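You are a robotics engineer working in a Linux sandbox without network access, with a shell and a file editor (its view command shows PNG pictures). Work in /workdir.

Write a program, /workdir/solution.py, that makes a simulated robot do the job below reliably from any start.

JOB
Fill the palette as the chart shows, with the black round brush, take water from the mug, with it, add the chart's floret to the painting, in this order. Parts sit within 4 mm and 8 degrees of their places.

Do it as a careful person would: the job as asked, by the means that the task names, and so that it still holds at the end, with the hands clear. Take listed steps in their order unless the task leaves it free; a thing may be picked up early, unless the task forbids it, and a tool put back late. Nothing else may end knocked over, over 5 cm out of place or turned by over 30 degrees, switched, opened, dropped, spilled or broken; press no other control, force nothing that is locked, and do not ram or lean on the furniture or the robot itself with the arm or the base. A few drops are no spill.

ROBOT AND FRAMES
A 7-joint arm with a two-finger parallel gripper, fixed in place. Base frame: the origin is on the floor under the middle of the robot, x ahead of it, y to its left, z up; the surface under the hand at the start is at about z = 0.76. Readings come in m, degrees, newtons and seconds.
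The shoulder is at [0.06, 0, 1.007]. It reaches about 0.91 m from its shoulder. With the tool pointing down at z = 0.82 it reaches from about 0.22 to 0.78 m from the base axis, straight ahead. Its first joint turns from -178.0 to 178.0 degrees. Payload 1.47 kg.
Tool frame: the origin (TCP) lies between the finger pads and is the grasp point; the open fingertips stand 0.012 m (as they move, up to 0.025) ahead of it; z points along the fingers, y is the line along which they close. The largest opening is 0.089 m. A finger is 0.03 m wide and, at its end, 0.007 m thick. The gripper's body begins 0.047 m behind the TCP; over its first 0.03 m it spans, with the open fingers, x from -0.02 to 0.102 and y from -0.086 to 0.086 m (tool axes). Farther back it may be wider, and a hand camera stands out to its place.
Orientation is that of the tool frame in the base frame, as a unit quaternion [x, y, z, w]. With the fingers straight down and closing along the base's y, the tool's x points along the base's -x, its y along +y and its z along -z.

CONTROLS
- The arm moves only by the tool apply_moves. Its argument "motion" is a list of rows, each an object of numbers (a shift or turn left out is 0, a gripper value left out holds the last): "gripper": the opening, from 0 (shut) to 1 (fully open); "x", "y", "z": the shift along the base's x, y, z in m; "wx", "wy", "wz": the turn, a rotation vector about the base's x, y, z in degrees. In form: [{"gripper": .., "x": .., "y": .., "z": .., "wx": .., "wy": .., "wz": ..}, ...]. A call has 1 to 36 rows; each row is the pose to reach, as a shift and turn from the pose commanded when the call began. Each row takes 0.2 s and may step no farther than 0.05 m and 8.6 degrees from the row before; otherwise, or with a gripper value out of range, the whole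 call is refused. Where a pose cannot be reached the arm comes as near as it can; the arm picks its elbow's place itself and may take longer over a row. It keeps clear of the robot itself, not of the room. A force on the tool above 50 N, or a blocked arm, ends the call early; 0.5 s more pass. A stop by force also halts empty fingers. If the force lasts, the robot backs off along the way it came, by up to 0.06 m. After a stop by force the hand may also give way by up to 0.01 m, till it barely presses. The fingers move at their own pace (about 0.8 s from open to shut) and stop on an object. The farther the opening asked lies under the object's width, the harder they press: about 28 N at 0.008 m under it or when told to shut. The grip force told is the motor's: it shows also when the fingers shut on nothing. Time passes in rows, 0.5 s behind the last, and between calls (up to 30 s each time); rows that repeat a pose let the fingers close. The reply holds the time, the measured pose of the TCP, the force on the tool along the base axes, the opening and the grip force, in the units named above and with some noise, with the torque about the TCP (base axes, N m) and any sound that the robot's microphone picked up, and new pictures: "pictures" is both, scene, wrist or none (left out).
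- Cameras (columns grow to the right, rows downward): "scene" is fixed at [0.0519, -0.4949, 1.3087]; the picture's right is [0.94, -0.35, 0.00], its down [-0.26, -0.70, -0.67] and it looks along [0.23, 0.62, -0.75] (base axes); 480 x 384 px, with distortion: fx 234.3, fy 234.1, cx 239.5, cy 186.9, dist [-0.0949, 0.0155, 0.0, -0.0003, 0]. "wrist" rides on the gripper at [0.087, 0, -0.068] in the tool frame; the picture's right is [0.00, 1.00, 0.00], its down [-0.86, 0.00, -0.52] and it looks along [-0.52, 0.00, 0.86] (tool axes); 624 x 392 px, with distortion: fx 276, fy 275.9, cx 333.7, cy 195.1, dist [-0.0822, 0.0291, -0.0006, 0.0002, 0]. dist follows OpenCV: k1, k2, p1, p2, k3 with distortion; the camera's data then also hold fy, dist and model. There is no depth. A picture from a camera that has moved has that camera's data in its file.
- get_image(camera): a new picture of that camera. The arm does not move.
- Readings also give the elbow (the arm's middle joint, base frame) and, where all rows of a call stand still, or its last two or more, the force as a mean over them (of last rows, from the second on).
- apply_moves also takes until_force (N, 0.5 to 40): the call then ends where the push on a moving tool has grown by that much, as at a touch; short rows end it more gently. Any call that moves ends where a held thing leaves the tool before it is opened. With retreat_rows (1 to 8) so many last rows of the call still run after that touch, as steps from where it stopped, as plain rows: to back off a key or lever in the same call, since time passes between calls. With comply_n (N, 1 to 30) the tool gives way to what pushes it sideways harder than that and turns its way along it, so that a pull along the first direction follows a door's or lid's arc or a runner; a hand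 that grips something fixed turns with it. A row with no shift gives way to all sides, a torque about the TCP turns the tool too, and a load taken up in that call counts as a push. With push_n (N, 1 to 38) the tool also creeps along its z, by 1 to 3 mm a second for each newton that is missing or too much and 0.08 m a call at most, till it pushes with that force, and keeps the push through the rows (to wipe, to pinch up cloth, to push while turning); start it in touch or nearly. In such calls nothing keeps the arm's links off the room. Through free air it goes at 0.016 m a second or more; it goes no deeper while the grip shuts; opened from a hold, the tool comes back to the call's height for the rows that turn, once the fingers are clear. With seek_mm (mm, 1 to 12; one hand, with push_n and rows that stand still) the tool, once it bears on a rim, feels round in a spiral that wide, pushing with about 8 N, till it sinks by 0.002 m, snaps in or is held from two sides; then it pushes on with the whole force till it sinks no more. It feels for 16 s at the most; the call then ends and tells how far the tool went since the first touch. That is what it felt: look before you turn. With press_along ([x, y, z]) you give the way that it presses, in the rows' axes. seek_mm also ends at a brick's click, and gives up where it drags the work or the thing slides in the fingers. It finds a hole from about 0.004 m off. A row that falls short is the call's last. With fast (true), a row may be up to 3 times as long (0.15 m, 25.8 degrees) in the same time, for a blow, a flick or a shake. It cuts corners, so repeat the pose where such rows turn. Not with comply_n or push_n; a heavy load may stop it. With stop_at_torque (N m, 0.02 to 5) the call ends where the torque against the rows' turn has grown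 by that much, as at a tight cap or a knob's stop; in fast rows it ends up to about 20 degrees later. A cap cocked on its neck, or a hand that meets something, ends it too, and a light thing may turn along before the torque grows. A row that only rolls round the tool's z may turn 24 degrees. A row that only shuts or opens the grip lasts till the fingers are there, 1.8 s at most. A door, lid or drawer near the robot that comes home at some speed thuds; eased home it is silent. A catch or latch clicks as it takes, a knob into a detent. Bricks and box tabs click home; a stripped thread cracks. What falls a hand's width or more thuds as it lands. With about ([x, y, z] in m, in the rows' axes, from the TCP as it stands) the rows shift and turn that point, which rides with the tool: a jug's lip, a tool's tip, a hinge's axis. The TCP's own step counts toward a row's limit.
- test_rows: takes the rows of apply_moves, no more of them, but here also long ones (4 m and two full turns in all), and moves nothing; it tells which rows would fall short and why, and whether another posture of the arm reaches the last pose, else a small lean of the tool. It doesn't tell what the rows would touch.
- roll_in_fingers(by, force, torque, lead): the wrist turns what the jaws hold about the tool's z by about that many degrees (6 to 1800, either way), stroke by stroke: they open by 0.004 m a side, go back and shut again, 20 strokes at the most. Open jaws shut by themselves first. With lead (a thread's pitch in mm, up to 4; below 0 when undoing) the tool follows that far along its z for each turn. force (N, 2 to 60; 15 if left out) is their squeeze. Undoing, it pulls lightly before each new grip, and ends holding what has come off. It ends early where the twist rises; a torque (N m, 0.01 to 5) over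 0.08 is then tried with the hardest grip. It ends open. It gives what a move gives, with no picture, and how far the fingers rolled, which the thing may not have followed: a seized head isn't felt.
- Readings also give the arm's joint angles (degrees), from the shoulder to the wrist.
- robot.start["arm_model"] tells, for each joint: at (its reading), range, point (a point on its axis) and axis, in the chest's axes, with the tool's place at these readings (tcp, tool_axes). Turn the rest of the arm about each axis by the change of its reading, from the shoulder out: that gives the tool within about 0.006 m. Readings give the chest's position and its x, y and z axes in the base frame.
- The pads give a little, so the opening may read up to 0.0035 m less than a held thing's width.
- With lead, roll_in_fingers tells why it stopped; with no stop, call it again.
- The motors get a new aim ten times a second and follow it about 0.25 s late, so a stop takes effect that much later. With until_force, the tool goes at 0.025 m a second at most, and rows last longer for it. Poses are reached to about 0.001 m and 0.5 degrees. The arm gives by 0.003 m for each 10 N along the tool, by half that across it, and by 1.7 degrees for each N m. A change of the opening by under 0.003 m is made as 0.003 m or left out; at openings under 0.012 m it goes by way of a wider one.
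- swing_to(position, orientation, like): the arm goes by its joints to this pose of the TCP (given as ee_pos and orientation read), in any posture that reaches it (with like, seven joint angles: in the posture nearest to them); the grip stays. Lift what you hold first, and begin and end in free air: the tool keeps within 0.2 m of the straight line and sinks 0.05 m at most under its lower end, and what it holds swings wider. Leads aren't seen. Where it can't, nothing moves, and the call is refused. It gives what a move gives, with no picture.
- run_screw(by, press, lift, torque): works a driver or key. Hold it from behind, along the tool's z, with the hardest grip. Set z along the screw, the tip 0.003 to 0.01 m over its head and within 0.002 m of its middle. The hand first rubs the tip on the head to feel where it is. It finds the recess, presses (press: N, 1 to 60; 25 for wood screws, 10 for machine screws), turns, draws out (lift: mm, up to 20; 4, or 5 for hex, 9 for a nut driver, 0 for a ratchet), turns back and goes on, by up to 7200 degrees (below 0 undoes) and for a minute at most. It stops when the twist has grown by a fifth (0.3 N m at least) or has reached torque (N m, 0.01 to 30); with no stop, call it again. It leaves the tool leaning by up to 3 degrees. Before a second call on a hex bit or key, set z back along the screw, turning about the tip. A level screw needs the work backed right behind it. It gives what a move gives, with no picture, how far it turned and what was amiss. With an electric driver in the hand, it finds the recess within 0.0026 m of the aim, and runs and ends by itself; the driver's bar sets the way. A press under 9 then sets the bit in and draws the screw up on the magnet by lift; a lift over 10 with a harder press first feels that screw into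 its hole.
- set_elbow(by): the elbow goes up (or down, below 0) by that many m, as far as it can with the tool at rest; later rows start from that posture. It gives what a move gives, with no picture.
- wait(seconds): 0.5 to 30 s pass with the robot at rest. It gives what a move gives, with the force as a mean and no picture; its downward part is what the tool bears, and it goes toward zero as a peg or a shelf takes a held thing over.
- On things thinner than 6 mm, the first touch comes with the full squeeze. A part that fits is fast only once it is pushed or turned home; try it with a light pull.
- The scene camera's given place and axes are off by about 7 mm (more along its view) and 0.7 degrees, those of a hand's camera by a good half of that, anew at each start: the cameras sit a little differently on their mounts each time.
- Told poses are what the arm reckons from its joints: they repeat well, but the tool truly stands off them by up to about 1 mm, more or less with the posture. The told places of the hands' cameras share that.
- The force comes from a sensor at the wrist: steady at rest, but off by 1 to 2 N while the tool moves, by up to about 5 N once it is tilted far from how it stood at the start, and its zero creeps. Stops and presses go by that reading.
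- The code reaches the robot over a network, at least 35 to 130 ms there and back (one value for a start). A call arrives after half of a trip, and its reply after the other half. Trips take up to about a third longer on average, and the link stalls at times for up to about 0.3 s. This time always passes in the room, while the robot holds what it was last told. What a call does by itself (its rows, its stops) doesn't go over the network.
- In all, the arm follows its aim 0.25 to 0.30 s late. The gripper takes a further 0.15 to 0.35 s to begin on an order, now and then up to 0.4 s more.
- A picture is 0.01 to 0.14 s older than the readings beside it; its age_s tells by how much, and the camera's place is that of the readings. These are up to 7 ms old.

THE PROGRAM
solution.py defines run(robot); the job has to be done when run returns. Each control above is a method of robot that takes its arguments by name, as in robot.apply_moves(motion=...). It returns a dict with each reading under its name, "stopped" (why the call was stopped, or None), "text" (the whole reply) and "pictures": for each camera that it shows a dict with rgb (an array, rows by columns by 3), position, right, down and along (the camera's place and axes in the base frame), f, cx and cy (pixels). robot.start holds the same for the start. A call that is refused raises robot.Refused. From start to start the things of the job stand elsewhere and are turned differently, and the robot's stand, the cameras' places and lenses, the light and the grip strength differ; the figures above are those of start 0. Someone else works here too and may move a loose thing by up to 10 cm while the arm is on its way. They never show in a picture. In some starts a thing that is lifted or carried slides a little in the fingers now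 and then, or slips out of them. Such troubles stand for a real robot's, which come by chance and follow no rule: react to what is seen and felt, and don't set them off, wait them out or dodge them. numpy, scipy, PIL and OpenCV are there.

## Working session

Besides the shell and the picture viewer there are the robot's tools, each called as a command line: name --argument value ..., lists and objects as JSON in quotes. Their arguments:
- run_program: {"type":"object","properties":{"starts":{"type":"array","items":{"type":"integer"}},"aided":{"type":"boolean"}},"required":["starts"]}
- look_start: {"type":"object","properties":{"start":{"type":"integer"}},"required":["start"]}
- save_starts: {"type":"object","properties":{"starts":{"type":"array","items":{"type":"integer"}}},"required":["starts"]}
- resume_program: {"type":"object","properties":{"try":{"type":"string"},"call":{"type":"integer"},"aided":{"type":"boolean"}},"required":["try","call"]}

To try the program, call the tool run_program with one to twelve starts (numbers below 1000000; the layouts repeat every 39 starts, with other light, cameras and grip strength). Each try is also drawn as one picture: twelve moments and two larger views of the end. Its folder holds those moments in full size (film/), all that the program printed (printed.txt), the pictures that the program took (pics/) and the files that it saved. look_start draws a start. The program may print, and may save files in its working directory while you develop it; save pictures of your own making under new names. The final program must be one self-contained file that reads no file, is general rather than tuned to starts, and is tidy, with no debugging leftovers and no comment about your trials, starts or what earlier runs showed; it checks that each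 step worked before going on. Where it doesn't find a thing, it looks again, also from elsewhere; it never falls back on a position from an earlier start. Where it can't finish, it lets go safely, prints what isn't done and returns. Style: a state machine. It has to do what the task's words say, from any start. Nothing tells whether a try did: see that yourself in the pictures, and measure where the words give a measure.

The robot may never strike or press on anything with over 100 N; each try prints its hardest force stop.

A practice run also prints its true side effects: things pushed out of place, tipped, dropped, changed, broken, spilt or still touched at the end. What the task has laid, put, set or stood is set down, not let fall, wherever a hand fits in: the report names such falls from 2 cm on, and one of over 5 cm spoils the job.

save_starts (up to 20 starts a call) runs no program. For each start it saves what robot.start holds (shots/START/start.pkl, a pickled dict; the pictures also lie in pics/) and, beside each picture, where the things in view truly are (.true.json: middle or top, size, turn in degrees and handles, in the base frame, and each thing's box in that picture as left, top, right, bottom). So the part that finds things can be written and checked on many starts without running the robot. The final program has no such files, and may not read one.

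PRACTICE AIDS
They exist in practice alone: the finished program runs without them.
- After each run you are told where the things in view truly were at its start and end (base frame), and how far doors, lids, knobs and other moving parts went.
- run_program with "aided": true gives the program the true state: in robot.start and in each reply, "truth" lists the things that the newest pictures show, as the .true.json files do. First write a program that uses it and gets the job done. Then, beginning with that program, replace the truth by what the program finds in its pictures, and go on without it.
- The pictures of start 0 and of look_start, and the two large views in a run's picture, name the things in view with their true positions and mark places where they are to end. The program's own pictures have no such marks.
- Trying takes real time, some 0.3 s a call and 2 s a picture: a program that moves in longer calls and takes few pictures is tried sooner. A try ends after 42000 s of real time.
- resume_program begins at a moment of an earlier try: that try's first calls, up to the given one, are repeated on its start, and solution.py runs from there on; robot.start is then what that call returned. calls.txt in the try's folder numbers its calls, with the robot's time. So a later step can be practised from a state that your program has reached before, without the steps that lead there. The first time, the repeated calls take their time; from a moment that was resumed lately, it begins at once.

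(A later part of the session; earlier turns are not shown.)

```bash
cd /workdir && cat src/10_base.py src/20_palette.py
```

```text
"""Fill the palette after the chart, wet the black brush in the mug and paint the floret.

Lengths are in metres and angles in degrees, in the base frame unless a name says otherwise.
All seeing is done with the wrist camera, whose mount is first measured against the palette.
"""
from collections import Counter
from contextlib import suppress
from dataclasses import dataclass
from enum import Enum, auto

import cv2
import numpy as np
from numpy.lib.stride_tricks import sliding_window_view
from scipy import ndimage
from scipy.optimize import least_squares, linear_sum_assignment
from scipy.spatial.transform import Rotation

# The robot and its desk.
DESK_Z = 0.76
SHOULDER = np.array([0.06, 0.0, 1.007])
UP = np.array([0.0, 0.0, 1.0])
FULL_OPENING = 0.089
LOOK_DOWN = 31.0  # the tool's lean at which the wrist camera looks straight down


# ---------------------------------------------------------------- geometry

def unit(vector):
    return vector / np.linalg.norm(vector, axis=-1, keepdims=True)


def wrap(angle, period=360.0):
    return (angle + period / 2) % period - period / 2


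def bearing(vector):
    return float(np.degrees(np.arctan2(vector[1], vector[0])))


def toward(angle):
    return np.array([np.cos(np.radians(angle)), np.sin(np.radians(angle)), 0.0])


def spin(angle):
    return np.column_stack([toward(angle), toward(angle + 90), UP])


def at_height(point, z):
    return np.array([point[0], point[1], z])


def apart(a, b):
    """Level distance between two points."""
    return float(np.hypot(a[0] - b[0], a[1] - b[1]))


def tool_axes(heading, lean):
    """The tool with its camera side toward `heading` and its fingers leaning that way."""
    return Rotation.from_euler("ZYX", [heading, -lean, 180], degrees=True).as_matrix()


def finger_reach(opening):
    """How far the fingertips stand ahead of the TCP."""
    return float(np.interp(opening, [0.0, 0.018, 0.029, 0.040, 0.062, 0.089],
                           [0.024, 0.025, 0.0247, 0.0236, 0.020, 0.012]))


def disc(radius):
    size = 2 * int(round(radius)) + 1
    return cv2.getStructuringElement(cv2.MORPH_ELLIPSE, (size, size))


def blur(image, sigma):
    return cv2.GaussianBlur(image, (0, 0), sigma)


def read_at(image, pixels):
    """Interpolated values of an image at (column, row) places."""
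    if image.ndim == 3:
        return np.stack([read_at(image[..., k], pixels) for k in range(3)], axis=-1)
    return ndimage.map_coordinates(image, [pixels[..., 1], pixels[..., 0]], order=1, mode="nearest")


def peaks(profiles, offsets):
    """Where each row of `profiles` is highest, to a fraction of a step, and how high."""
    rows = np.arange(len(profiles))
    best = profiles[:, 1:-1].argmax(axis=1) + 1
    before, top, after = (profiles[rows, best + k] for k in (-1, 0, 1))
    shift = np.clip((after - before) / np.maximum(2 * (2 * top - before - after), 1e-9), -1, 1)
    return offsets[best] + shift * (offsets[1] - offsets[0]), top


# ---------------------------------------------------------------- pictures

def told_mount(reply):
    """The wrist camera's place and rotation vector in the tool frame, as the robot tells them."""
    picture, tool = reply["pictures"]["wrist"], Rotation.from_quat(reply["orientation"])
    axes = Rotation.from_matrix(np.column_stack([picture["right"], picture["down"], picture["along"]]))
    return np.append(tool.inv().apply(np.subtract(picture["position"], reply["ee_pos"])),
                     (tool.inv() * axes).as_rotvec())


class View:
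    """A wrist picture with its camera, which sits at `mount` on the tool."""

    def __init__(self, reply, mount):
        picture = reply["pictures"]["wrist"]
        self.rgb = np.asarray(picture["rgb"], np.float32)
        self.grey = self.rgb.mean(axis=2)
        self.focal = np.array([picture["f"], picture.get("fy", picture["f"])])
        self.middle = np.array([picture["cx"], picture["cy"]])
        self.dist = np.array(picture.get("dist", np.zeros(5)), float)
        self.tcp = np.array(reply["ee_pos"], float)
        self.tool = Rotation.from_quat(reply["orientation"]).as_matrix()
        self.opening = reply["opening"]
        self.remount(mount)
        self.clear = self._beside_fingers()

    def remount(self, mount):
        self.eye = self.from_tool(mount[:3])
        self.axes = self.tool @ Rotation.from_rotvec(mount[3:]).as_matrix()

    def _beside_fingers(self):
        """1 in the pixels that show the room, 0 on the gripper and along the picture's edge."""
        mask = np.zeros(self.grey.shape, np.float32)
        mask[3:-3, 3:-3] = 1
        tip, inner = finger_reach(self.opening), self.opening / 2 - 0.001
        parts = [(0.016, inner + 0.009, tip - 0.020, tip + 0.001),
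                 (0.016, inner + 0.017, tip - 0.065, tip - 0.017),
                 (0.020, inner + 0.028, tip - 0.070, tip - 0.040),
                 (0.020, 0.075, tip - 0.075, tip - 0.058)]
        for side in (-1, 1):
            for half, outer, back, front in parts:
                corners = np.array([[x, side * y, z] for x in (-half, half)
                                    for y in (inner, outer) for z in (back, front)])
                outline = self.project(self.from_tool(corners)).round().astype(np.int32)
                cv2.fillConvexPoly(mask, cv2.convexHull(outline), 0)
        return mask

    def from_tool(self, points):
        return self.tcp + points @ self.tool.T

    def to_tool(self, points):
        return (points - self.tcp) @ self.tool

    def project(self, points):
        local = (points - self.eye) @ self.axes
        depth = np.maximum(local[..., 2], 1e-3)
        x, y = np.clip(local[..., 0] / depth, -3, 3), np.clip(local[..., 1] / depth, -3, 3)
        k1, k2, p1, p2, k3 = self.dist
        r2 = x * x + y * y
        radial = 1 + r2 * (k1 + r2 * (k2 + r2 * k3))
        bent = np.stack([x * radial + 2 * p1 * x * y + p2 * (r2 + 2 * x * x),
                         y * radial + p1 * (r2 + 2 * y * y) + 2 * p2 * x * y], axis=-1)
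        return bent * self.focal + self.middle

    def rays(self, pixels):
        bent = (np.asarray(pixels, float) - self.middle) / self.focal
        flat = cv2.undistortPoints(bent.reshape(-1, 1, 2), np.eye(3), self.dist).reshape(bent.shape)
        return unit(np.concatenate([flat, np.ones_like(flat[..., :1])], axis=-1)) @ self.axes.T

    def on_level(self, pixels, z):
        rays = self.rays(pixels)
        return self.eye + rays * ((z - self.eye[2]) / rays[..., 2:])

    def shows(self, points):
        return read_at(self.clear, self.project(np.atleast_2d(points))) > 0.99

    def colour(self, points):
        return read_at(self.rgb, self.project(points))

    def finger_offset(self):
        """How far along the tool's y the dark fingers show from where they should."""
        offsets = self.opening / 2 + 0.007 + np.arange(-0.004, 0.004, 0.0002)
        edges = []
        for side in (1, -1):
            points = np.array([[[0.013, side * y, z] for y in offsets]
                               for z in np.linspace(0.012, 0.022, 8)])
            shade = np.log(self.colour(self.from_tool(points)).mean(axis=2) + 10)
            edges.append(np.median(peaks(shade[:, 6:] - shade[:, :-6], offsets[3:-3])[0]))
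        return (edges[0] - edges[1]) / 2


class Plan:
    """A view redrawn as a map of the level plane through `centre`; rows run along x."""

    def __init__(self, view, centre, half, step):
        count = np.round(np.broadcast_to(half, 2) / step).astype(int)
        x, y = np.mgrid[-count[0]:count[0] + 1, -count[1]:count[1] + 1] * step
        self.step = step
        self.points = centre + np.stack([x, y, 0 * x], axis=-1)
        pixels = view.project(self.points).astype(np.float32)
        self.rgb = cv2.remap(view.rgb, pixels, None, cv2.INTER_LINEAR, borderMode=cv2.BORDER_REPLICATE)
        self.seen = cv2.remap(view.clear, pixels, None, cv2.INTER_LINEAR) > 0.99
        self.grey = self.rgb.mean(axis=2)

    def white(self):
        """The colour in which the pale desk shows."""
        pale = self.seen & (np.ptp(self.rgb, axis=2) < 0.3 * self.grey)
        if pale.sum() < 20:
            return np.full(3, 160.0)
        low, high = np.percentile(self.grey[pale], [50, 80])
        return self.rgb[pale & (self.grey >= low) & (self.grey <= high)].mean(axis=0)

    def bare_spots(self, inside):
        """The unmarked points of a region, and how far each is from an edge, a mark or a thing."""
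        inside = inside & self.seen
        tone = blur(self.rgb, 1.0)
        tone /= np.median(tone[inside], axis=0)
        bare = inside & (np.ptp(tone, axis=2) < 0.08) & (tone.min(axis=2) > 0.7)
        room = ndimage.distance_transform_edt(np.pad(bare, 1))[1:-1, 1:-1] * self.step
        return self.points[bare], room[bare]


# ---------------------------------------------------------------- the palette

SLOT_PITCH = 0.0385
SLOT_ROW = 0.0194  # from the palette's middle line to the middle of a row
DIVIDER_HEIGHT = 0.0055
FLOOR_HEIGHT = 0.0012


def palette_lines(spacing):
    """Points on the bright tops of the palette's walls, and the way that each wall runs.

    The origin is amid the slots, level with the dividers' tops; x points to the open lid.
    """
    crosswise = [(y * SLOT_PITCH + side * 0.0115, 0.0, row * 0.007, row * 0.032)
                 for y in np.arange(-2.5, 3) for side in (-1, 1) for row in (-1, 1)]
    crosswise += [(y, 0.0064, -0.038, 0.038) for y in (-0.1184, 0.1184)]
    crosswise += [(y, 0.0024, 0.053, 0.128) for y in (-0.1183, 0.1183)]
    crosswise += [(y, -0.0008, 0.053, 0.128) for y in (-0.0592, -0.0001, 0.0579)]
    lengthwise = [(x, 0.0, -0.11, 0.11) for x in (-0.0365, -0.0023, 0.0023, 0.0365)]
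    lengthwise += [(x, z, -0.11, 0.11) for x, z in
                   ((-0.0431, 0.0064), (0.0431, 0.0064), (0.1042, -0.0005), (0.1329, 0.0024))]
    points, ways = [], []
    for axis, lines in enumerate((crosswise, lengthwise)):
        for place, z, first, last in lines:
            for run in np.linspace(first, last, int(abs(last - first) / spacing) + 1):
                points.append([run, place, z] if axis == 0 else [place, run, z])
                ways.append(np.eye(3)[axis])
    return np.array(points), np.array(ways)


WALL_POINTS, WALL_WAYS = palette_lines(0.006)


@dataclass
class Palette:
    centre: np.ndarray
    yaw: float

    def place(self, local):
        return self.centre + np.asarray(local) @ spin(self.yaw).T

    def local(self, points):
        return (points - self.centre) @ spin(self.yaw)

    def slot(self, index):
        """Slots count as the chart reads: the hinge's row first, each from left to right."""
        row, column = divmod(index, 6)
        return self.place([SLOT_ROW * (1 - 2 * row), (2.5 - column) * SLOT_PITCH, 0.0])

    def covers(self, points, margin=0.0):
        local = self.local(points)
        return (abs(local[..., 0] - 0.045) < 0.089 + margin) & (abs(local[..., 1]) < 0.119 + margin)


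def spot_palette(view):
    """The few poses in which the palette's walls best match the dark lines of a view.

    From afar a wall shows by the shade along its foot rather than by its bright top.
    """
    step, reach = 0.002, 90
    middle = view.on_level(view.middle, DESK_Z + DIVIDER_HEIGHT)
    plan = Plan(view, middle, np.array([0.22, 0.3]) + reach * step, step)
    shade = np.log(plan.grey + 10)
    lines = np.clip(blur(shade, 3.0) - blur(shade, 1.0), -0.08, 0.08) * plan.seen
    model = palette_lines(step)[0]
    found = []
    for yaw in np.arange(-180, 180, 2.0):
        cells = np.round((model @ spin(yaw).T)[:, :2] / step).astype(int) + reach
        stencil = np.zeros((2 * reach + 1, 2 * reach + 1), np.float32)
        stencil[cells[:, 0], cells[:, 1]] = 1
        _, score, _, (column, row) = cv2.minMaxLoc(cv2.matchTemplate(lines, stencil, cv2.TM_CCORR))
        found.append((score, Palette(plan.points[row + reach, column + reach], float(yaw))))
    return [palette for _, palette in sorted(found, key=lambda entry: -entry[0])[:12]]


def ridges(view, pixels, normals, offsets):
    """How much each place along each normal looks like a thin bright line."""
    shade = np.log(blur(view.grey, 0.8) + 10)
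    left, top, right = (read_at(shade, pixels[:, None] + normals[:, None] * (offsets + side)[..., None])
                        for side in (-2, 0, 2))
    return top - np.maximum(left, right) / 2 - (left + right) / 4


def wall_normals(view, palette):
    """Each wall point's pixel, the wall's normal there, and whether the point is in view."""
    points = palette.place(WALL_POINTS)
    pixels = view.project(points)
    ways = unit(view.project(palette.place(WALL_POINTS + 1e-4 * WALL_WAYS)) - pixels + 1e-12)
    return pixels, ways[:, ::-1] * [-1, 1], view.shows(points)


def snap_palette(view, guess):
    """The pose within a centimetre and a few degrees of `guess` with most walls on bright lines."""
    step = 0.0003
    pixels, normals, shown = wall_normals(view, guess)
    across = WALL_WAYS[:, [1, 0, 2]]
    gain = ((view.project(guess.place(WALL_POINTS + step * across)) - pixels) * normals).sum(axis=1)
    table = np.clip(ridges(view, pixels, normals, gain[:, None] * np.arange(-70, 71)), -0.02, 0.08)
    table *= shown[:, None]
    lever = np.cross(WALL_POINTS, across)[:, 2] / step
    shifts = np.arange(-35, 36)
    found = []
    for turn in np.arange(-3, 3.01, 0.25):
        cells = 70 + np.round(lever * np.radians(turn)).astype(int)[:, None] + shifts
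        scores = across[:, :2].T @ np.take_along_axis(table, cells, axis=1)
        shift = np.append(shifts[scores.argmax(axis=1)] * step, 0)
        found.append((scores.max(axis=1).sum(), Palette(guess.place(shift), guess.yaw + turn)))
    return max(found, key=lambda entry: entry[0])[1]


def match_walls(view, palette, reach):
    """For wall points with a bright line within `reach` pixels: index, that pixel, its normal."""
    pixels, normals, shown = wall_normals(view, palette)
    offsets = np.arange(-reach, reach + 0.01, 0.5)
    shift, height = peaks(ridges(view, pixels, normals, offsets), offsets)
    good = np.flatnonzero((height > 0.02) & (abs(shift) < reach - 0.25) & shown)
    return good, (pixels + normals * shift[:, None])[good], normals[good]


def wall_misfit(view, palette, matches):
    index, pixels, normals = matches
    return ((view.project(palette.place(WALL_POINTS[index])) - pixels) * normals).sum(axis=1)


def fit_palette(view, guess):
    """The palette's pose refined in one view, and the share of its walls that bear it out."""
    guess = snap_palette(view, guess)
    pose = np.append(guess.centre, guess.yaw)
    for reach in (3.0, 2.0, 1.5):
        matches = match_walls(view, Palette(pose[:3], pose[3]), reach)
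        if len(matches[0]) < 40:
            return guess, 0.0
        fit = least_squares(
            lambda p: np.append(wall_misfit(view, Palette(p[:3], p[3]), matches),
                                (p[2] - guess.centre[2]) * 100),
            pose, x_scale=[1e-3, 1e-3, 1e-3, 0.5], loss="cauchy", f_scale=0.5, max_nfev=20)
        pose = fit.x
    palette = Palette(pose[:3], float(pose[3]))
    return palette, (abs(fit.fun) < 0.7).sum() / max(view.shows(palette.place(WALL_POINTS)).sum(), 100)


def find_palette(view, near=None):
    """The palette about at the pose `near`, or anywhere in the view; None if it does not show."""
    fits = [fit_palette(view, guess) for guess in ([near] if near else spot_palette(view))]
    palette, share = max(fits, key=lambda fit: fit[1])
    LOG('share', round(share, 2))
    return palette if share > 0.4 else None


def measure_mount(views, palettes, mount):
    """The camera's mount that makes the palette stand in one place in all views, and that place."""
    matches = [match_walls(view, palette, 1.5) for view, palette in zip(views, palettes)]

    def misfit(p):
        errors = []
        for view, match, play in zip(views, matches, p[10:].reshape(-1, 3)):
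            view.remount(mount + p[:6])
            errors.append(wall_misfit(view, Palette(p[6:9] + play, np.degrees(p[9])), match))
        errors = np.concatenate(errors)
        softened = 0.4 * np.sign(errors) * np.sqrt(np.log1p((errors / 0.4) ** 2))
        return np.concatenate([softened, p[10:] * 1000, p[:6] * 30])

    start = np.concatenate([np.zeros(6), palettes[0].centre, [np.radians(palettes[0].yaw)],
                            np.ravel([one.centre - palettes[0].centre for one in palettes])])
    p = least_squares(misfit, start, x_scale=1e-3, max_nfev=40).x
    return mount + p[:6], Palette(p[6:9], float(np.degrees(p[9]))), float(abs(p[10:]).max())


def cleanest_well(view, palette):
    """The point on the floor of the lid's large wells that is most evenly pale all round."""
    plan = Plan(view, palette.place([0.076, 0, FLOOR_HEIGHT - DIVIDER_HEIGHT]), 0.13, 0.001)
    local = palette.local(plan.points)
    amid = (abs(local[..., 0] - 0.082) < 0.011) & (abs(abs(abs(local[..., 1]) - 0.059) - 0.0295) < 0.017)
    pale = blur(plan.rgb.min(axis=2), 1.5) * plan.seen
    even = cv2.erode(pale, disc(9)) / (cv2.dilate(pale, disc(9)) + 1)
    return plan.points[amid][even[amid].argmax()]
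```

```bash
cd /workdir && cat src/30_pans.py src/40_chart.py src/45_mug.py
```

```text
# ---------------------------------------------------------------- the pans

PAN_HEIGHT = 0.0087  # of the paint's face over the pan's foot
PAINT_HALF = np.array([0.0136, 0.0081])  # half the length and width of that face


@dataclass
class Pan:
    centre: np.ndarray  # the middle of the paint's face
    yaw: float  # the way that its length runs
    colour: np.ndarray  # as a share of white
    half: np.ndarray


def fit_pan(view, centre, yaw, slack=0.0012):
    """A pan's level paint face fitted by its four edges, or None if there is no such face."""
    along = np.linspace(-0.75, 0.75, 9)
    stations = np.array([[side, t] for side in (-1, 1) for t in along]
                        + [[t, side] for side in (-1, 1) for t in along])
    normals = np.trunc(stations)
    core = np.array([[a, b] for a in along for b in along]) * 0.85
    centre, half = np.array(centre, float), PAINT_HALF.copy()
    white = Plan(view, centre, 0.05, 0.002).white()
    for reach in (0.003, 0.002, 0.0012, 0.0012):
        axes = spin(yaw)[:, :2].T
        inside = view.colour(centre + core * PAINT_HALF @ axes) / white
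        colour = np.median(inside, axis=0)
        weights = np.maximum(1 - colour, 0.02) ** 2
        offsets = np.arange(-reach - 0.0006, reach + 0.00061, 0.0002)
        edge = centre + stations * half @ axes
        across = view.colour(edge[:, None] + (normals @ axes)[:, None] * offsets[:, None])
        paler = np.sqrt(np.maximum((across / white - colour) @ weights / weights.sum(), 0) + 0.1)
        shift, rise = peaks(paler[:, 6:] - paler[:, :-6], offsets[3:-3])
        shown = view.shows(edge)
        arms = stations * half
        design = np.column_stack([normals, arms[:, 0] * normals[:, 1] - arms[:, 1] * normals[:, 0],
                                  abs(normals)])
        damping = np.diag([0.01, 0.01, 1e-6, 0.3, 0.3])
        trust = found = 1.0 * (shown & (rise > 0.025))
        for _ in range(4):
            change = np.linalg.solve((design.T * trust) @ design + damping,
                                     (design.T * trust) @ shift + damping[:, 3:] @ (PAINT_HALF - half))
            miss = shift - design @ change
            trust = found / (1 + (miss / (0.25 * reach)) ** 2)
        centre, yaw, half = centre + change[:2] @ axes, yaw + np.degrees(change[2]), half + change[3:]
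    on_edge = (found * (abs(miss) < 0.5 * slack)).reshape(4, -1).sum(axis=1)
    even = np.percentile((abs(inside - colour) / (0.09 + 0.3 * colour)).max(axis=1), 85) < 1
    if on_edge.min() < 3 or on_edge.sum() < 26 or abs(half - PAINT_HALF).max() > slack or not even:
        return None
    return Pan(centre, float(yaw), inside.mean(axis=0), half)


def colour_features(colours):
    """Colours as points whose distances tell paints apart: mostly by hue, a little by depth."""
    logs = np.log(np.asarray(colours) + 0.05)
    return logs - 0.6 * logs.mean(axis=-1, keepdims=True)


def paint_patches(plan, white):
    """Centre and yaw of each patch of one deep colour that is about as large as a pan's face."""
    tone = blur(plan.rgb / white.astype(np.float32), 0.0007 / plan.step)
    features = colour_features(tone)
    deep = (tone.min(axis=2) < 0.42) & plan.seen
    room = cv2.distanceTransform(deep.astype(np.uint8), cv2.DIST_L2, 5) * plan.step
    span = int(0.03 / plan.step)
    patches = []
    for _ in range(200):
        row, column = np.unravel_index(room.argmax(), room.shape)
        if room[row, column] < 0.005:
            break
        top, left = max(row - span, 0), max(column - span, 0)
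        window = np.s_[top:row + span, left:column + span]
        close = np.linalg.norm(plan.points[window] - plan.points[row, column], axis=2) < 0.004
        unlike = np.linalg.norm(features[window] - np.median(features[window][close], axis=0), axis=2)
        room[window][close] = 0
        for limit in (0.28, 0.42):
            alike = cv2.morphologyEx((unlike < limit).astype(np.uint8), cv2.MORPH_OPEN,
                                     disc(0.003 / plan.step))
            labels = cv2.connectedComponents(alike)[1]
            patch = (labels == labels[row - top, column - left]) & (alike > 0)
            room[window][patch & (unlike < 0.28)] = 0
            if 0.5 < patch.sum() * plan.step ** 2 / (4 * PAINT_HALF.prod()) < 1.7:
                (x, y), (length, width), yaw = cv2.minAreaRect(
                    (plan.points[window][patch][:, :2] * 1000).astype(np.float32))
                patches.append((np.array([x / 1000, y / 1000, plan.points[0, 0, 2]]),
                                wrap(yaw if length > width else yaw + 90, 180)))
    return patches


def find_pans(view, centre, half, slack=0.0012):
    """The pans whose faces are level with `centre` and within `half` of it."""
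    plan = Plan(view, centre, half, 0.001)
    pans = []
    for place, yaw in paint_patches(plan, plan.white()):
        if all(apart(place, other.centre) > 0.012 for other in pans):
            pans += filter(None, [fit_pan(view, place, yaw, slack)])
    return pans


def pan_slide(view, centre, yaw):
    """How far a pan in the fingers lies ahead of `centre`, by each end of its face; or None."""
    across = centre + np.linspace(-0.005, 0.005, 9)[:, None] * toward(yaw + 90)
    offsets = np.arange(0.004, 0.024, 0.0002)
    slides = []
    for end in (1, -1):
        shade = view.colour(across + (end * offsets)[:, None, None] * toward(yaw)).mean(axis=1)
        paler = np.sqrt(shade[:, shade[0].argmin()] / np.median(view.grey))
        place, rise = peaks((paler[6:] - paler[:-6])[None], offsets[3:-3])
        if rise[0] < 0.06:
            return None
        slides.append(end * (place[0] - PAINT_HALF[0]))
    return np.array(slides)


# ---------------------------------------------------------------- the chart

SAME_COLOUR = 0.27


def swatch_rows(spots):
    """Each run of six evenly spaced spots, as their indices from left to right."""
    rows = []
    for first in spots:
        for last in spots:
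            pitch = (last - first) / 5
            if pitch[0] > 2 * abs(pitch[1]):
                gaps = np.linalg.norm(first + np.arange(6)[:, None, None] * pitch - spots, axis=2)
                if gaps.min(axis=1).max() < 0.3 * pitch[0]:
                    rows.append(gaps.argmin(axis=1))
    return rows


def read_chart(view):
    """The deep tone and the tint of each of the twelve swatches, in reading order, or None."""
    soft = blur(view.rgb, 1.0)
    card = blur(cv2.morphologyEx(blur(soft, 1.0), cv2.MORPH_CLOSE, disc(14)), 4.0)
    tone = soft / (card + 1)
    painted = cv2.morphologyEx((tone.min(axis=2) < 0.65).astype(np.uint8), cv2.MORPH_OPEN, disc(3))
    _, _, stats, pixels = cv2.connectedComponentsWithStats(painted)
    width, height, area = stats[:, 2:].T
    pixels = pixels[(area > 80) & (area < 2000) & (area > 0.5 * width * height) & (height > width)]
    if len(pixels) < 12:
        return None
    ahead = view.rays(pixels) @ spin(bearing(view.axes[:, 2]))
    spots = -ahead[:, 1:] / np.maximum(ahead[:, :1], 0.05)
    rows = swatch_rows(spots)
    for upper in rows:
        for lower in rows:
            drop = (spots[lower] - spots[upper]) / (np.ptp(spots[upper, 0]) / 5)
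            if abs(drop - [0, 1.45]).max() < 0.55:
                down = np.tile(pixels[lower] - pixels[upper], (2, 1))
                middles = pixels[np.concatenate([upper, lower])]
                tone = blur(tone, 0.04 * np.linalg.norm(down[0]))
                return read_at(tone, middles - 0.16 * down), read_at(tone, middles + 0.23 * down)
    return None


def colour_gaps(wanted, seen):
    """How far each seen colour is from each wanted one, allowing for the grey veil of gloss."""
    veils = np.linspace(-0.004, 0.04, 23)[:, None, None]
    veiled = colour_features(np.maximum(np.asarray(wanted) ** 2.2 + veils, 0) ** (1 / 2.2))
    return np.linalg.norm(veiled[:, :, None] - colour_features(seen).reshape(-1, 3), axis=3).min(axis=0)


def pair_colours(wanted, seen):
    """For each wanted colour that is among the seen ones, the index of its match."""
    gaps = colour_gaps(wanted, seen)
    pairs = zip(*linear_sum_assignment(np.minimum(gaps, SAME_COLOUR) ** 2))
    return {int(one): int(match) for one, match in pairs if gaps[one, match] < SAME_COLOUR}


def violet_swatch(tints):
    """Violet holds more red than green, and more blue than red."""
    red, green, blue = np.log(tints).T
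    return int(np.minimum(red - green, blue - red).argmax())


# ---------------------------------------------------------------- the mug

MUG_HEIGHT = 0.099  # of its rim over the desk
MUG_RADIUS = 0.043
WATER_HEIGHT = 0.073


def find_mug(view, desk_z):
    """The middle of the mug's round, inky water, or None."""
    plan = Plan(view, at_height(view.eye, desk_z + WATER_HEIGHT), 0.25, 0.0015)
    white = plan.white()
    tone = blur(plan.grey, 1.0) / white.mean()
    for limit in (0.3, 0.38, 0.24, 0.46):
        dark = ndimage.binary_fill_holes((tone < limit) & plan.seen).astype(np.uint8)
        dark = cv2.morphologyEx(dark, cv2.MORPH_OPEN, disc(0.018 / plan.step))
        count, labels = cv2.connectedComponents(dark)
        for label in range(1, count):
            points = plan.points[labels == label]
            (x, y), radius = cv2.minEnclosingCircle((points[:, :2] * 1000).astype(np.float32))
            filled = len(points) * (plan.step * 1000) ** 2 / (np.pi * radius ** 2)
            red, _, blue = np.median(plan.rgb[labels == label], axis=0) / white
            if 27 < radius < 42 and filled > 0.7 and blue > 1.1 * red:
                return np.array([x / 1000, y / 1000, points[0, 2]])
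    return None
```

```bash
cd /workdir && cat src/50_brush.py src/60_sheet.py src/70_arm.py
```

```text
# ---------------------------------------------------------------- the brush

BRUSH_LENGTH = 0.204
HANDLE_LENGTH = 0.155


@dataclass
class Brush:
    butt: np.ndarray
    tip: np.ndarray

    @property
    def way(self):
        return unit(self.tip - self.butt)

    @property
    def middle(self):
        return (self.butt + self.tip) / 2

    @property
    def slope(self):
        return float(np.degrees(np.arcsin(self.way[2])))


def trace_brush(view, centre, yaw):
    """The black brush, laid level through `centre`, if it lies about along that line."""
    step = 0.0005
    along, across = np.arange(-0.21, 0.2101, step), np.arange(-0.014, 0.0141, step)
    runs = np.arange(-0.03, BRUSH_LENGTH + 0.03, step)
    outline = np.interp(runs, [-step, 0.002, HANDLE_LENGTH, HANDLE_LENGTH + step, 0.196, BRUSH_LENGTH],
                        [0, 1, 1, 0.6, 0.4, 0])
    handle = (runs > 0.005) & (runs < HANDLE_LENGTH - 0.005)
    for reach in (0.008, 0.006, 0.005):
        points = centre + along[:, None, None] * toward(yaw) + across[:, None] * toward(yaw + 90)
        strip = blur(view.colour(points), 1.0)
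        value = strip.max(axis=2)
        dark = cv2.morphologyEx(np.log(value + 25), cv2.MORPH_BLACKHAT, np.ones((1, 29), np.uint8))
        width = np.minimum(np.clip(dark / 0.3 - 0.6, 0, 1)[:, abs(across) < reach].sum(axis=1) / 14, 1)
        misfits = np.array([((sliding_window_view(width[::way], len(runs)) - outline) ** 2).mean(axis=1)
                            for way in (1, -1)])
        flipped, first = np.unravel_index(misfits.argmin(), misfits.shape)
        rows = np.arange(len(along))[::1 - 2 * flipped][first:first + len(runs)]
        slope = np.gradient(value[rows[handle]], axis=1)
        middles = peaks(slope[:, 16:] - slope[:, :-16], across[8:-8])[0]
        shift, slant = least_squares(lambda p: p[0] + p[1] * along[rows[handle]] - middles,
                                     [0, 0], loss="cauchy", f_scale=0.0005, gtol=None).x
        yaw += np.degrees(slant)
        centre = centre + shift * toward(yaw + 90) + along[rows].mean() * toward(yaw)
        yaw += 180 * flipped
    half = BRUSH_LENGTH / 2 * toward(yaw)
    colour = np.percentile(strip[rows[handle]][:, abs(across) < 0.0021], 40, axis=(0, 1))
    black = np.ptp(colour) < 0.25 * colour.mean() + 2 and colour.mean() < 0.32 * np.median(view.grey)
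    shown = view.shows(centre + np.outer(np.linspace(-1.1, 1.1, 12), half)).all()
    LOG('trace', black, shown, misfits.min(), np.ptp(colour) / (0.25 * colour.mean() + 2), colour.mean() / np.median(view.grey), centre)
    return Brush(centre - half, centre + half) if black and shown and misfits.min() < 0.07 else None


def find_brush(view, z):
    """The black brush as it would lie at the height `z`, or None."""
    plan = Plan(view, view.on_level(view.middle, z), (0.2, 0.25), 0.002)
    value = np.log(plan.rgb.max(axis=2) + 8)
    thin = cv2.morphologyEx(value, cv2.MORPH_BLACKHAT, disc(4)) * plan.seen
    found = []
    for yaw in np.arange(0, 180, 1.5):
        cells = np.round(35 + np.linspace(-35, 35, 141)[:, None] * toward(yaw)[:2]).astype(int)
        stencil = np.zeros((71, 71), np.float32)
        np.add.at(stencil, tuple(cells.T), 1)
        scores = blur(cv2.filter2D(thin, -1, stencil, borderType=cv2.BORDER_CONSTANT), 1.0)
        for _ in range(2):
            _, score, _, (column, row) = cv2.minMaxLoc(scores)
            found.append((score, plan.points[row, column], yaw))
            cv2.circle(scores, (column, row), 30, 0, -1)
    traced = (trace_brush(view, centre, yaw)
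              for _, centre, yaw in sorted(found, key=lambda entry: -entry[0])[:25])
    return next(filter(None, traced), None)


def cross_sightings(views, brushes):
    """The brush in space, from its level sightings in two views from either side of it."""
    normals = [unit(np.cross(brush.butt - view.eye, brush.tip - view.eye))
               for view, brush in zip(views, brushes)]
    ends = np.zeros((2, 3))
    for one, other in ((0, 1), (1, 0)):
        rays = np.array([brushes[one].butt, brushes[one].tip]) - views[one].eye
        depth = (views[other].eye - views[one].eye) @ normals[other] / (rays @ normals[other])
        ends += (views[one].eye + rays * depth[:, None]) / 2
    return Brush(ends[0], ends[0] + BRUSH_LENGTH * unit(ends[1] - ends[0]))


def tuft_pixel(view, near):
    """Where the point of the held brush shows against a pale ground, or None."""
    rows, across = np.arange(4.0, 215), np.arange(-10, 11)
    line = view.project(view.from_tool(np.linspace([0.12, 0, 0.13], [-0.06, 0, 0.13], 10)))
    columns = np.interp(rows, line[:, 1], line[:, 0])
    strip = read_at(view.rgb[..., :2].mean(axis=2),
                    np.stack(np.broadcast_arrays(columns[:, None] + across, rows[:, None]), axis=-1))
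    ground = ndimage.uniform_filter1d(strip[:, abs(across) > 5].mean(axis=1), 3)
    cover = 1 - strip[:, abs(across) <= 5] / (ground[:, None] + 1e-3)
    width = cover.sum(axis=1)
    points = [row for row in range(7, len(rows) - 12)
              if width[row - 1] <= 1 < width[row:row + 10].min() and abs(width[row - 7:row - 4].mean()) < 0.4
              and width[row + 2] < 4.5 and cover[row:row + 12].max() > 0.4]
    if not points:
        return None
    row = min(points, key=lambda row: abs(rows[row] - near[1]))
    area = np.maximum.accumulate(np.cumsum(width[row - 4:row + 12]))
    cone = cover[row:row + 10].sum(axis=0)
    return np.array([columns[row] + cone @ np.arange(-5, 6) / cone.sum(),
                     np.interp(8.0, area, rows[row - 4:row + 12]) - 5.0])


# ---------------------------------------------------------------- the painting

SHEET_HALF = np.array([0.0875, 0.0595])
SHEET_HEIGHT = 0.009
STROKE_LENGTH = 0.014
FAN = (42.0, 14.0, -14.0, -42.0)  # the floret's strokes, as turns from the painting's upright


@dataclass
class Sheet:
    centre: np.ndarray
    yaw: float  # the painting's upright, which points away from the painter

    def margin(self, points):
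        """How far inside the sheet's edges the points lie."""
        return (SHEET_HALF - abs((points - self.centre) @ spin(self.yaw))[..., :2]).min(axis=-1)


def violetness(colours, paper):
    share = colours / paper
    return share[..., 2] - share[..., 1]


def find_sheet(view, desk_z):
    """The even rectangle of the painting's size that bears violet marks, or None."""
    step, reach = 0.002, 56
    plan = Plan(view, view.on_level(view.middle, desk_z + SHEET_HEIGHT), (0.26, 0.34), step)
    shade = blur(np.log(plan.grey + 10), 0.8)
    edges = np.where(plan.seen, np.minimum(np.hypot(*np.gradient(shade)), 0.03), 0.015).astype(np.float32)
    grid = np.dstack(np.mgrid[-reach:reach + 1, -reach:reach + 1, :1]) * step
    found = []
    for yaw in np.arange(-90, 90, 2.0):
        margin = Sheet(np.zeros(3), yaw).margin(grid)
        rim, inside = abs(margin) < step, margin > 3 * step
        stencil = (rim / rim.sum() - 1.5 * inside / inside.sum()).astype(np.float32)
        _, score, _, (column, row) = cv2.minMaxLoc(cv2.matchTemplate(edges, stencil, cv2.TM_CCORR))
        found.append((score, Sheet(plan.points[row + reach, column + reach], float(yaw))))
    for score, sheet in sorted(found, key=lambda entry: -entry[0]):
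        inside = sheet.margin(plan.points) > 0.006
        marked = (violetness(plan.rgb[inside], np.median(plan.rgb[inside], axis=0)) > 0.1).mean()
        if score > 0.011 and 0.001 < marked < 0.05 and plan.seen[inside].mean() > 0.9:
            return sheet
    return None


def stroke_length(view, foot, yaw):
    """How far an unbroken violet line runs from `foot` that way."""
    along, across = np.arange(0, 0.025, 0.0005), np.arange(-0.0015, 0.0016, 0.0005)
    paper = np.median(Plan(view, foot, 0.02, 0.001).rgb, axis=(0, 1))
    points = foot + along[:, None, None] * toward(yaw) + across[:, None] * toward(yaw + 90)
    painted = blur(violetness(view.colour(points), paper), 1.0).max(axis=1) > 0.07
    gaps = along[~painted & (along > 0.003)]
    return float(gaps[0] if len(gaps) else along[-1])


# ---------------------------------------------------------------- the arm

WRIST_BEHIND_TCP = 0.243
WRIST_REACH = 0.705
HOME = np.array([0.46, 0.0, 1.0])
OVER_ALL = 0.15  # a height over the desk that clears the mug and the glass
ELBOW_UP = [0.0, 0.0, 0.0, 100.0, 0.0, 80.0, 0.0]
FINGER_CORNER = np.array([-0.015, 0.0, 0.025])  # the fingers' lowest edge when the tool leans


class Trouble(Exception):
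    """A step did not work out."""


def reachable(tcp, axes):
    return np.linalg.norm(tcp - WRIST_BEHIND_TCP * axes[:, 2] - SHOULDER) < WRIST_REACH


class Arm:
    """Moves in the base frame. `point` is the point of the tool frame that a move steers."""

    def __init__(self, robot):
        self.robot = robot
        self.mount = told_mount(robot.start)
        self.point = np.zeros(3)
        self.readings = 0
        self._note(robot.start)

    def _note(self, reply, aim=None):
        """Takes the pose from a reply; while moves reach their aims, its tremor is averaged out."""
        self.reply, self.opening = reply, float(reply["opening"])
        tcp, turn = np.array(reply["ee_pos"], float), Rotation.from_quat(reply["orientation"])
        if aim is None or np.linalg.norm(aim[0] - tcp) > 0.004:
            self.readings = 0
        else:
            self.readings = min(self.readings + 1, 8)
            trust = 1 - 1 / self.readings
            tcp += trust * (aim[0] - tcp)
            turn = Rotation.from_rotvec(trust * (Rotation.from_matrix(aim[1]) * turn.inv()).as_rotvec()) * turn
        self.tcp, self.axes = tcp, turn.as_matrix()

    @property
    def place(self):
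        return self.tcp + self.axes @ self.point

    @property
    def holds(self):
        return self.opening > 0.004 and self.reply["grip_force"] > 5

    def _run(self, poses, opening=None, **options):
        """Goes through TCP poses, one a row; tells whether something stopped the arm."""
        for first in range(0, len(poses), 36):
            rows = []
            for tcp, axes in poses[first:first + 36]:
                turn = Rotation.from_matrix(axes @ self.axes.T).as_rotvec(degrees=True)
                row = dict(zip(("x", "y", "z", "wx", "wy", "wz"), map(float, [*tcp - self.tcp, *turn])))
                if opening is not None:
                    row["gripper"] = opening / FULL_OPENING
                rows.append(row)
            reply = self.robot.apply_moves(motion=rows, **options)
            self._note(reply, None if reply["stopped"] else (tcp, axes))
            if reply["stopped"]:
                return True
        return False

    def _path(self, stops, pace):
        """Evenly paced poses through (place, axes) stops; axes of None stay as they were."""
        poses, place, axes = [], self.place, self.axes
        for goal, goal_axes in stops:
            goal_axes = axes if goal_axes is None else goal_axes
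            turn = Rotation.from_matrix(goal_axes @ axes.T).as_rotvec()
            way, angle = np.linalg.norm(goal - place), np.linalg.norm(turn)
            count = int(max(way / pace, (way + angle * np.linalg.norm(self.point)) / 0.045,
                            np.degrees(angle) / 8)) + 1
            for share in np.arange(1, count + 1) / count:
                between = Rotation.from_rotvec(share * turn).as_matrix() @ axes
                poses.append((place + share * (goal - place) - between @ self.point, between))
            place, axes = goal, goal_axes
        return poses

    def move(self, *stops, pace=0.04, opening=None, look=False):
        """Goes through the stops and comes to rest; with `look`, gives the view from there."""
        poses = self._path(stops, pace) or [(self.tcp, self.axes)]
        if self._run(poses + poses[-1:] * 2, opening, pictures="wrist" if look else "none"):
            raise Trouble(f"a move was stopped ({self.reply['stopped']})")
        if np.linalg.norm(poses[-1][0] - self.tcp) > 0.012:
            raise Trouble("a move fell short")
        return View(self.reply, self.mount) if look else None

    def feel(self, goal, force=3.0, pace=0.0012):
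        """Creeps toward `goal`; tells whether the tool met something on the way."""
        return self._run(self._path([(goal, None)], pace), until_force=force)

    def touch(self, goal, depth, force=3.0):
        """Feels down through `goal`, `depth` past it at most; tells how far over it the tool stands."""
        self.feel(goal - depth * UP, force)
        return self.place[2] - goal[2]

    def rise(self, z):
        """The stop straight over the tool at the height `z`, if it is still below that."""
        return at_height(self.place, max(z, self.place[2])), None

    def set_opening(self, opening, lift=0.0):
        """Moves the fingers, after a lift that keeps them from dragging what they stand on."""
        if lift:
            self.move((self.place + lift * UP, None))
        self._run([(self.tcp, self.axes)] * 4, opening)

    def face_forward(self):
        """Unwinds the wrist till the camera is on the far side of the fingers."""
        heading = bearing(self.axes[:, 0])
        unwound = self.reply["joint angles"][6] - bearing(self.tcp)
        turn = unwound - wrap(heading + unwound)
        for share in (0.5, 1.0):
            self.move(self.rise(HOME[2]), (HOME, tool_axes(heading + share * turn, 0)))
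        self.raise_elbow()

    def raise_elbow(self, drift=20.0):
        """Undoes, in free air, a drift of the posture toward the joints' ends, and comes back."""
        if abs(self.reply["joint angles"][2]) > drift:
            back = self.place, self.axes
            self.move(self.rise(DESK_Z + OVER_ALL))
            with suppress(self.robot.Refused):
                self._note(self.robot.swing_to(position=self.tcp.tolist(), like=ELBOW_UP,
                                               orientation=self.reply["orientation"]))
            LOG('elbow', self.reply["joint angles"])
            self.move(back)

    def look_at(self, target, distance, heading=0.0, lean=LOOK_DOWN):
        """The view of `target` from that far, or from as near to that as the arm reaches."""
        axes = tool_axes(heading, lean)
        sight = tool_axes(heading, lean - LOOK_DOWN)[:, 2]
        tcp = target - distance * sight - axes @ self.mount[:3]
        while not reachable(tcp, axes):
            tcp = tcp - 0.005 * toward(bearing(tcp - SHOULDER))
        goal = tcp + axes @ self.point
        self.raise_elbow(drift=45.0)
        return self.move(self.rise(goal[2]), (goal, axes), look=True)
```

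```bash
cd /workdir && sed -n 1,300p src/80_job.py
```

```text
# ---------------------------------------------------------------- the job

PAN_LEAN = 20.0  # keeps the hand's body over the mug's rim, and the held pan in full view
PAN_OPENING = 0.027
PAN_SQUEEZE = 0.013
PAN_GRIP_DEPTH = 0.0065  # of the fingers' lowest corner under the paint's face
PAN_GRIP_BACK = 0.008  # of that corner behind the pan's middle
RESCUE_GRIPS = ((0, 0.008, 0.027), (90, 0.010, 0.038), (-90, 0.010, 0.038), (0, -0.004, 0.024),
                (0, 0.018, 0.024))  # the turn from the pan's length, the corner's place, the opening
SEATED_FACE = FLOOR_HEIGHT + PAN_HEIGHT - DIVIDER_HEIGHT  # a seated pan's paint over the dividers
CARRY = 0.027  # a carried pan's paint over the desk
HOVER = 0.045  # of the fingers over the desk, between pans
BRUSH_LEAN = 55.0  # so that the brush slants down like a pen once the tool is upright
BRUSH_OPENING = 0.022
BRUSH_GRIP = np.array([-0.0075, 0.0, 0.016])  # where the brush's axis crosses the pads
GRIP_TO_BUTT = 0.064
STEADY = 0.0008  # the brush's point is seen again within this, unless it has slid
DIP = 0.016  # of the brush's point under the water
PRESS = 0.0017  # how far the tuft is pressed onto the paper
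TRIES = 4  # of each step


class State(Enum):
    FIND_PALETTE = auto()
    MEASURE_CAMERA = auto()
    READ_CHART = auto()
    FIND_PANS = auto()
    GRIP_PAN = auto()
    SEAT_PAN = auto()
    RESCUE_PAN = auto()
    SET_PAN_DOWN = auto()
    FEEL_PAPER = auto()
    GRIP_BRUSH = auto()
    WET_BRUSH = auto()
    LOAD_BRUSH = auto()
    GAUGE_TUFT = auto()
    PLAN_FLORET = auto()
    PAINT_STROKE = auto()
    PUT_BRUSH_BACK = auto()
    LET_GO = auto()
    RETREAT = auto()
    DONE = auto()


PAN_STATES = (State.FIND_PANS, State.GRIP_PAN, State.SEAT_PAN, State.RESCUE_PAN, State.SET_PAN_DOWN)
BRUSH_STATES = (State.WET_BRUSH, State.LOAD_BRUSH, State.GAUGE_TUFT, State.PLAN_FLORET,
                State.PAINT_STROKE, State.PUT_BRUSH_BACK)


class Job:
    """Each state is the method of its name; it gives the next state or raises Trouble."""

    def __init__(self, robot):
        self.arm = Arm(robot)
        self.troubles = Counter()
        self.survey = None
        self.palette = None
        self.desk_touches = []
        self.tones = None  # the chart's colours, slot by slot
        self.violet = None  # the violet pan's slot
        self.loose = {}  # the pans that are yet to be seated, by their slots
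        self.doubted = set()  # slots whose pans may lie askew
        self.slot = None
        self.rescues = 0
        self.spare = None  # a bare place on the desk
        self.filled = False
        self.paper_z = None
        self.sheet = None
        self.foot = None  # of the floret
        self.brush_rest = None  # the brush as it first lay
        self.grip = self.tip = None  # of the held brush, in the tool frame
        self.wet = False
        self.strokes = list(FAN)
        self.brush_out = False

    @property
    def desk_z(self):
        return float(np.median(self.desk_touches or [DESK_Z]))

    def recover(self, state):
        """The state that follows trouble in `state`."""
        self.troubles[state, self.slot] += 1
        if state in (State.LET_GO, State.RETREAT):
            return State(state.value + 1)
        if self.troubles[state, self.slot] >= TRIES:
            return State.LET_GO
        if state is State.MEASURE_CAMERA:
            return State.FIND_PALETTE
        if state in PAN_STATES:
            return State.SET_PAN_DOWN if self.arm.holds else State.FIND_PANS
        if state in BRUSH_STATES and not self.arm.holds:
            return State.GRIP_BRUSH
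        if state in (State.GRIP_BRUSH, State.PAINT_STROKE) and self.arm.holds:
            return State.WET_BRUSH if self.strokes else State.PUT_BRUSH_BACK
        return state

    def undone(self):
        steps = {"filling the palette": not self.filled, "taking water from the mug": not self.wet,
                 "painting the floret": self.strokes, "putting the brush back": self.brush_out}
        return [step for step, left in steps.items() if left]

    # ---- looking about

    def search(self, finder, near, distance):
        """The first thing that `finder` finds in views from over `near` and from round about it."""
        for x, y in ((0, 0), (-0.06, 0.1), (-0.06, -0.12), (-0.16, 0), (0, 0.24), (0, -0.26), (-0.28, 0)):
            found = finder(self.arm.look_at(at_height(near + [x, y, 0], self.desk_z), distance))
            if found is not None:
                return found
        return None

    def find_palette(self):
        arm = self.arm
        arm.face_forward()
        arm.set_opening(PAN_SQUEEZE)
        for x, y in ((0.5, 0.04), (0.55, 0.25), (0.55, -0.2), (0.7, 0.0), (0.38, 0.0)):
            self.survey = arm.look_at(np.array([x, y, DESK_Z]), 0.35)
            self.palette = find_palette(self.survey)
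            if self.palette:
                return State.MEASURE_CAMERA
        raise Trouble("the palette is not to be seen")

    def measure_camera(self):
        """Fits the camera's mount to four views of the palette, a touch on it and the fingers."""
        arm = self.arm
        views, palettes = [], []
        for turn, lean in ((0, 40), (-65, 0), (65, 0), (0, PAN_LEAN)):
            views.append(arm.look_at(self.palette.centre, 0.19, self.palette.yaw + turn, lean))
            palettes.append(find_palette(views[-1], self.palette))
            if palettes[-1] is None:
                raise Trouble("the palette is not where it was")
        mount, palette, play = measure_mount(views, palettes, arm.mount)
        if play > 0.0025:
            raise Trouble("the views of the palette disagree")
        arm.raise_elbow()
        arm.mount, arm.point = mount, FINGER_CORNER
        rail = palette.place([-0.0023, 0.0, 0.0])
        arm.move((rail + 0.007 * UP, tool_axes(palette.yaw, PAN_LEAN)))
        if not arm.feel(rail - 0.006 * UP):
            raise Trouble("the palette is not to be felt")
        self.palette = Palette(at_height(palette.centre, arm.place[2]), palette.yaw)
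        self.desk_touches = [arm.place[2] - DIVIDER_HEIGHT]
        arm.mount[:3] += (arm.place[2] - palette.centre[2]) * arm.axes[2]
        self.survey.remount(arm.mount)
        LOG('fing', self.survey.finger_offset() * 1e3, 'dz', (arm.place[2] - palette.centre[2]) * 1e3)
        arm.mount[1] -= self.survey.finger_offset()
        LOG('cal', arm.mount * 1e3, palette.centre * 1e3, palette.yaw, play, arm.place[2])
        return State.READ_CHART

    def read_chart(self):
        for turn, distance in ((-8, 0.36), (-30, 0.36), (20, 0.36), (-8, 0.44)):
            heading = self.palette.yaw + turn
            target = self.palette.centre + 0.36 * toward(heading) + 0.06 * UP
            swatches = read_chart(self.arm.look_at(target, distance, heading, 80))
            if swatches:
                self.tones, self.violet = swatches[0], violet_swatch(swatches[1])
                return State.FIND_PANS
        raise Trouble("the chart is not to be read")

    def locate_palette(self, view):
        """Updates the palette's pose from a view; tells whether it still was about in its place."""
        palette = stayed = find_palette(view, self.palette)
        if palette is None:
            palette = self.search(find_palette, self.palette.place([-0.08, 0, 0]), 0.35)
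        if palette is None:
            raise Trouble("the palette is not to be seen")
        self.palette = Palette(at_height(palette.centre, self.desk_z + DIVIDER_HEIGHT), palette.yaw)
        return stayed is not None

    # ---- filling the palette

    def seated(self, slot, pan):
        return (apart(pan.centre, self.palette.slot(slot)) < 0.0035
                and abs(wrap(pan.yaw - self.palette.yaw, 180)) < 7)

    def find_pans(self):
        """Takes stock of all twelve pans, in the palette or out of it."""
        arm, sightings = self.arm, []
        spots = ((-0.06, 0), (-0.07, 0.17), (-0.05, -0.17), (-0.17, -0.12), (-0.17, 0.12),
                 (0.05, 0.25), (0.05, -0.2))
        for count, (x, y) in enumerate(spots, start=1):
            view = arm.look_at(self.palette.place([x, y, 0]), 0.28)
            if count == 1:
                self.locate_palette(view)
            if count == 2:
                plan = Plan(view, self.palette.place([-0.1, 0, -DIVIDER_HEIGHT]), (0.06, 0.12), 0.002)
                points, room = plan.bare_spots(~self.palette.covers(plan.points))
                self.spare = points[room.argmax()]
            for pan in find_pans(view, at_height(view.eye, self.desk_z + PAN_HEIGHT), (0.22, 0.3)):
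                same = [seen for seen in sightings if apart(seen[0].centre, pan.centre) < 0.013]
                if same:
                    same[0].append(pan)
                else:
                    sightings.append([pan])
            colours = [np.mean([pan.colour for pan in seen], axis=0) for seen in sightings]
            pans = {slot: sightings[index][0] for slot, index in pair_colours(self.tones, colours).items()}
            self.loose = {slot: pan for slot, pan in pans.items()
                          if slot in self.doubted or not self.seated(slot, pan)}
            LOG('pans', count, len(sightings), len(pans), list(self.loose))
            self.filled = len(pans) == len(self.tones) and not self.loose
            if self.filled:
                return State.FEEL_PAPER if self.strokes else State.RETREAT
            if len(pans) == len(self.tones) and count >= 3:
                return self.next_pan()
        raise Trouble("some pans are not to be seen")

    def next_pan(self):
        if not self.loose:
            return State.FIND_PANS
        astray = [slot for slot, pan in self.loose.items()
                  if slot in self.doubted or self.palette.covers(pan.centre, 0.01)]
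        self.slot = min(astray or self.loose)
        return State.RESCUE_PAN if astray else State.GRIP_PAN

    def aim_at_pan(self, heading, back=PAN_GRIP_BACK):
        """The tool's axes for a grip on a pan; moves then steer the middle of that pan's face."""
        axes = tool_axes(heading, PAN_LEAN)
        self.arm.point = FINGER_CORNER + (back * toward(heading) + PAN_GRIP_DEPTH * UP) @ axes
        return axes

    def grip_pan(self):
        arm, pan = self.arm, self.loose.pop(self.slot)
        arm.raise_elbow(drift=30.0)
        axes = self.aim_at_pan(pan.yaw)
        hover = at_height(pan.centre, self.desk_z + HOVER)
        view = arm.move(arm.rise(hover[2]), (hover, axes), opening=PAN_OPENING, look=True)
        pan = fit_pan(view, pan.centre, pan.yaw)
        self.doubted.add(self.slot)
        if pan is None:
            raise Trouble("the pan is not where it was")
        arm.move((pan.centre + 0.010 * UP, self.aim_at_pan(pan.yaw)))
        early = arm.touch(pan.centre, 0.006)
        LOG('touch', self.slot, early * 1e3)
        if early > 0:
            raise Trouble("the fingers do not get down beside the pan")
        self.desk_touches.append(arm.place[2] - PAN_GRIP_DEPTH)
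        arm.set_opening(PAN_SQUEEZE, lift=PAN_HEIGHT - PAN_GRIP_DEPTH)
        if not arm.holds or arm.opening > 0.022:
            raise Trouble("the fingers missed the pan")
        return State.SEAT_PAN

    def seat_pan(self):
        """Lets go only when the fingers reach the dividers, for then the pan is between them."""
        arm = self.arm
        for nudge in ((0, 0), (0, 0), (0, 0.001), (0, -0.001), (0.0012, 0), (-0.0012, 0)):
            seat = self.palette.slot(self.slot) + PAN_GRIP_DEPTH * UP
            over = at_height(seat, self.desk_z + CARRY)
            view = arm.move(arm.rise(over[2]), (over, self.aim_at_pan(self.palette.yaw)),
                            (seat + 0.009 * UP, None), pace=0.03, look=True)
            slide = pan_slide(view, arm.place, self.palette.yaw)
            LOG('held', arm.opening, slide if slide is None else slide * 1e3)
            if not arm.holds or slide is None:
                raise Trouble("the pan slipped in the fingers")
            if not self.locate_palette(view):
                continue
            shift = spin(self.palette.yaw) @ [nudge[0] - slide.mean(), nudge[1], PAN_GRIP_DEPTH]
            seat = self.palette.slot(self.slot) + shift
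            arm.move((seat + 0.006 * UP, self.aim_at_pan(self.palette.yaw)))
            early = arm.touch(seat, 0.003)
            LOG('seat', (arm.place - seat) * 1e3)
            if early < 0.0013:
                break
        else:
            raise Trouble("the pan does not go into its slot")
        arm.set_opening(PAN_OPENING, lift=0.0005)
        view = arm.move(arm.rise(self.desk_z + HOVER), look=True)
        self.locate_palette(view)
        face = self.palette.slot(self.slot) + SEATED_FACE * UP
        pan = fit_pan(view, face, self.palette.yaw, slack=0.002)
        LOG('seated', pan and (pan.centre - face) @ spin(self.palette.yaw) * 1e3, self.palette.centre * 1e3)
        if pan is None or not self.seated(self.slot, pan):
            raise Trouble("the pan does not sit in its slot")
        self.doubted.discard(self.slot)
        return self.next_pan()

    def rescue_pan(self):
        """Takes up a pan that may lie tilted, on something or hemmed in, by any grip that holds."""
        arm, last = self.arm, self.loose.pop(self.slot)
        arm.point = FINGER_CORNER
        view = arm.look_at(last.centre, 0.19)
        pans = find_pans(view, last.centre + 0.004 * UP, 0.04, slack=0.003)
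        match = pair_colours([self.tones[self.slot]], [pan.colour for pan in pans])
        LOG('rescue', self.slot, match and pans[match[0]])
        if not match:
            raise Trouble("the pan is not where it was")
        pan = pans[match[0]]
        hover = at_height(pan.centre, self.desk_z + 0.034)
        if self.seated(self.slot, pan):
            face = self.palette.slot(self.slot) + SEATED_FACE * UP
            arm.move((hover, tool_axes(pan.yaw, PAN_LEAN)), (face + 0.008 * UP, None), opening=0.008)
            early = arm.touch(face, 0.003)
            LOG('top', early * 1e3)
            if early < 0.0015:
                self.doubted.discard(self.slot)
                return self.next_pan()
        for _ in RESCUE_GRIPS:
            turn, back, opening = RESCUE_GRIPS[self.rescues % len(RESCUE_GRIPS)]
            self.rescues += 1
            heading = wrap(pan.yaw + turn) if abs(pan.yaw + turn) < 120 else wrap(pan.yaw + turn, 180)
            axes = self.aim_at_pan(heading, back)
```

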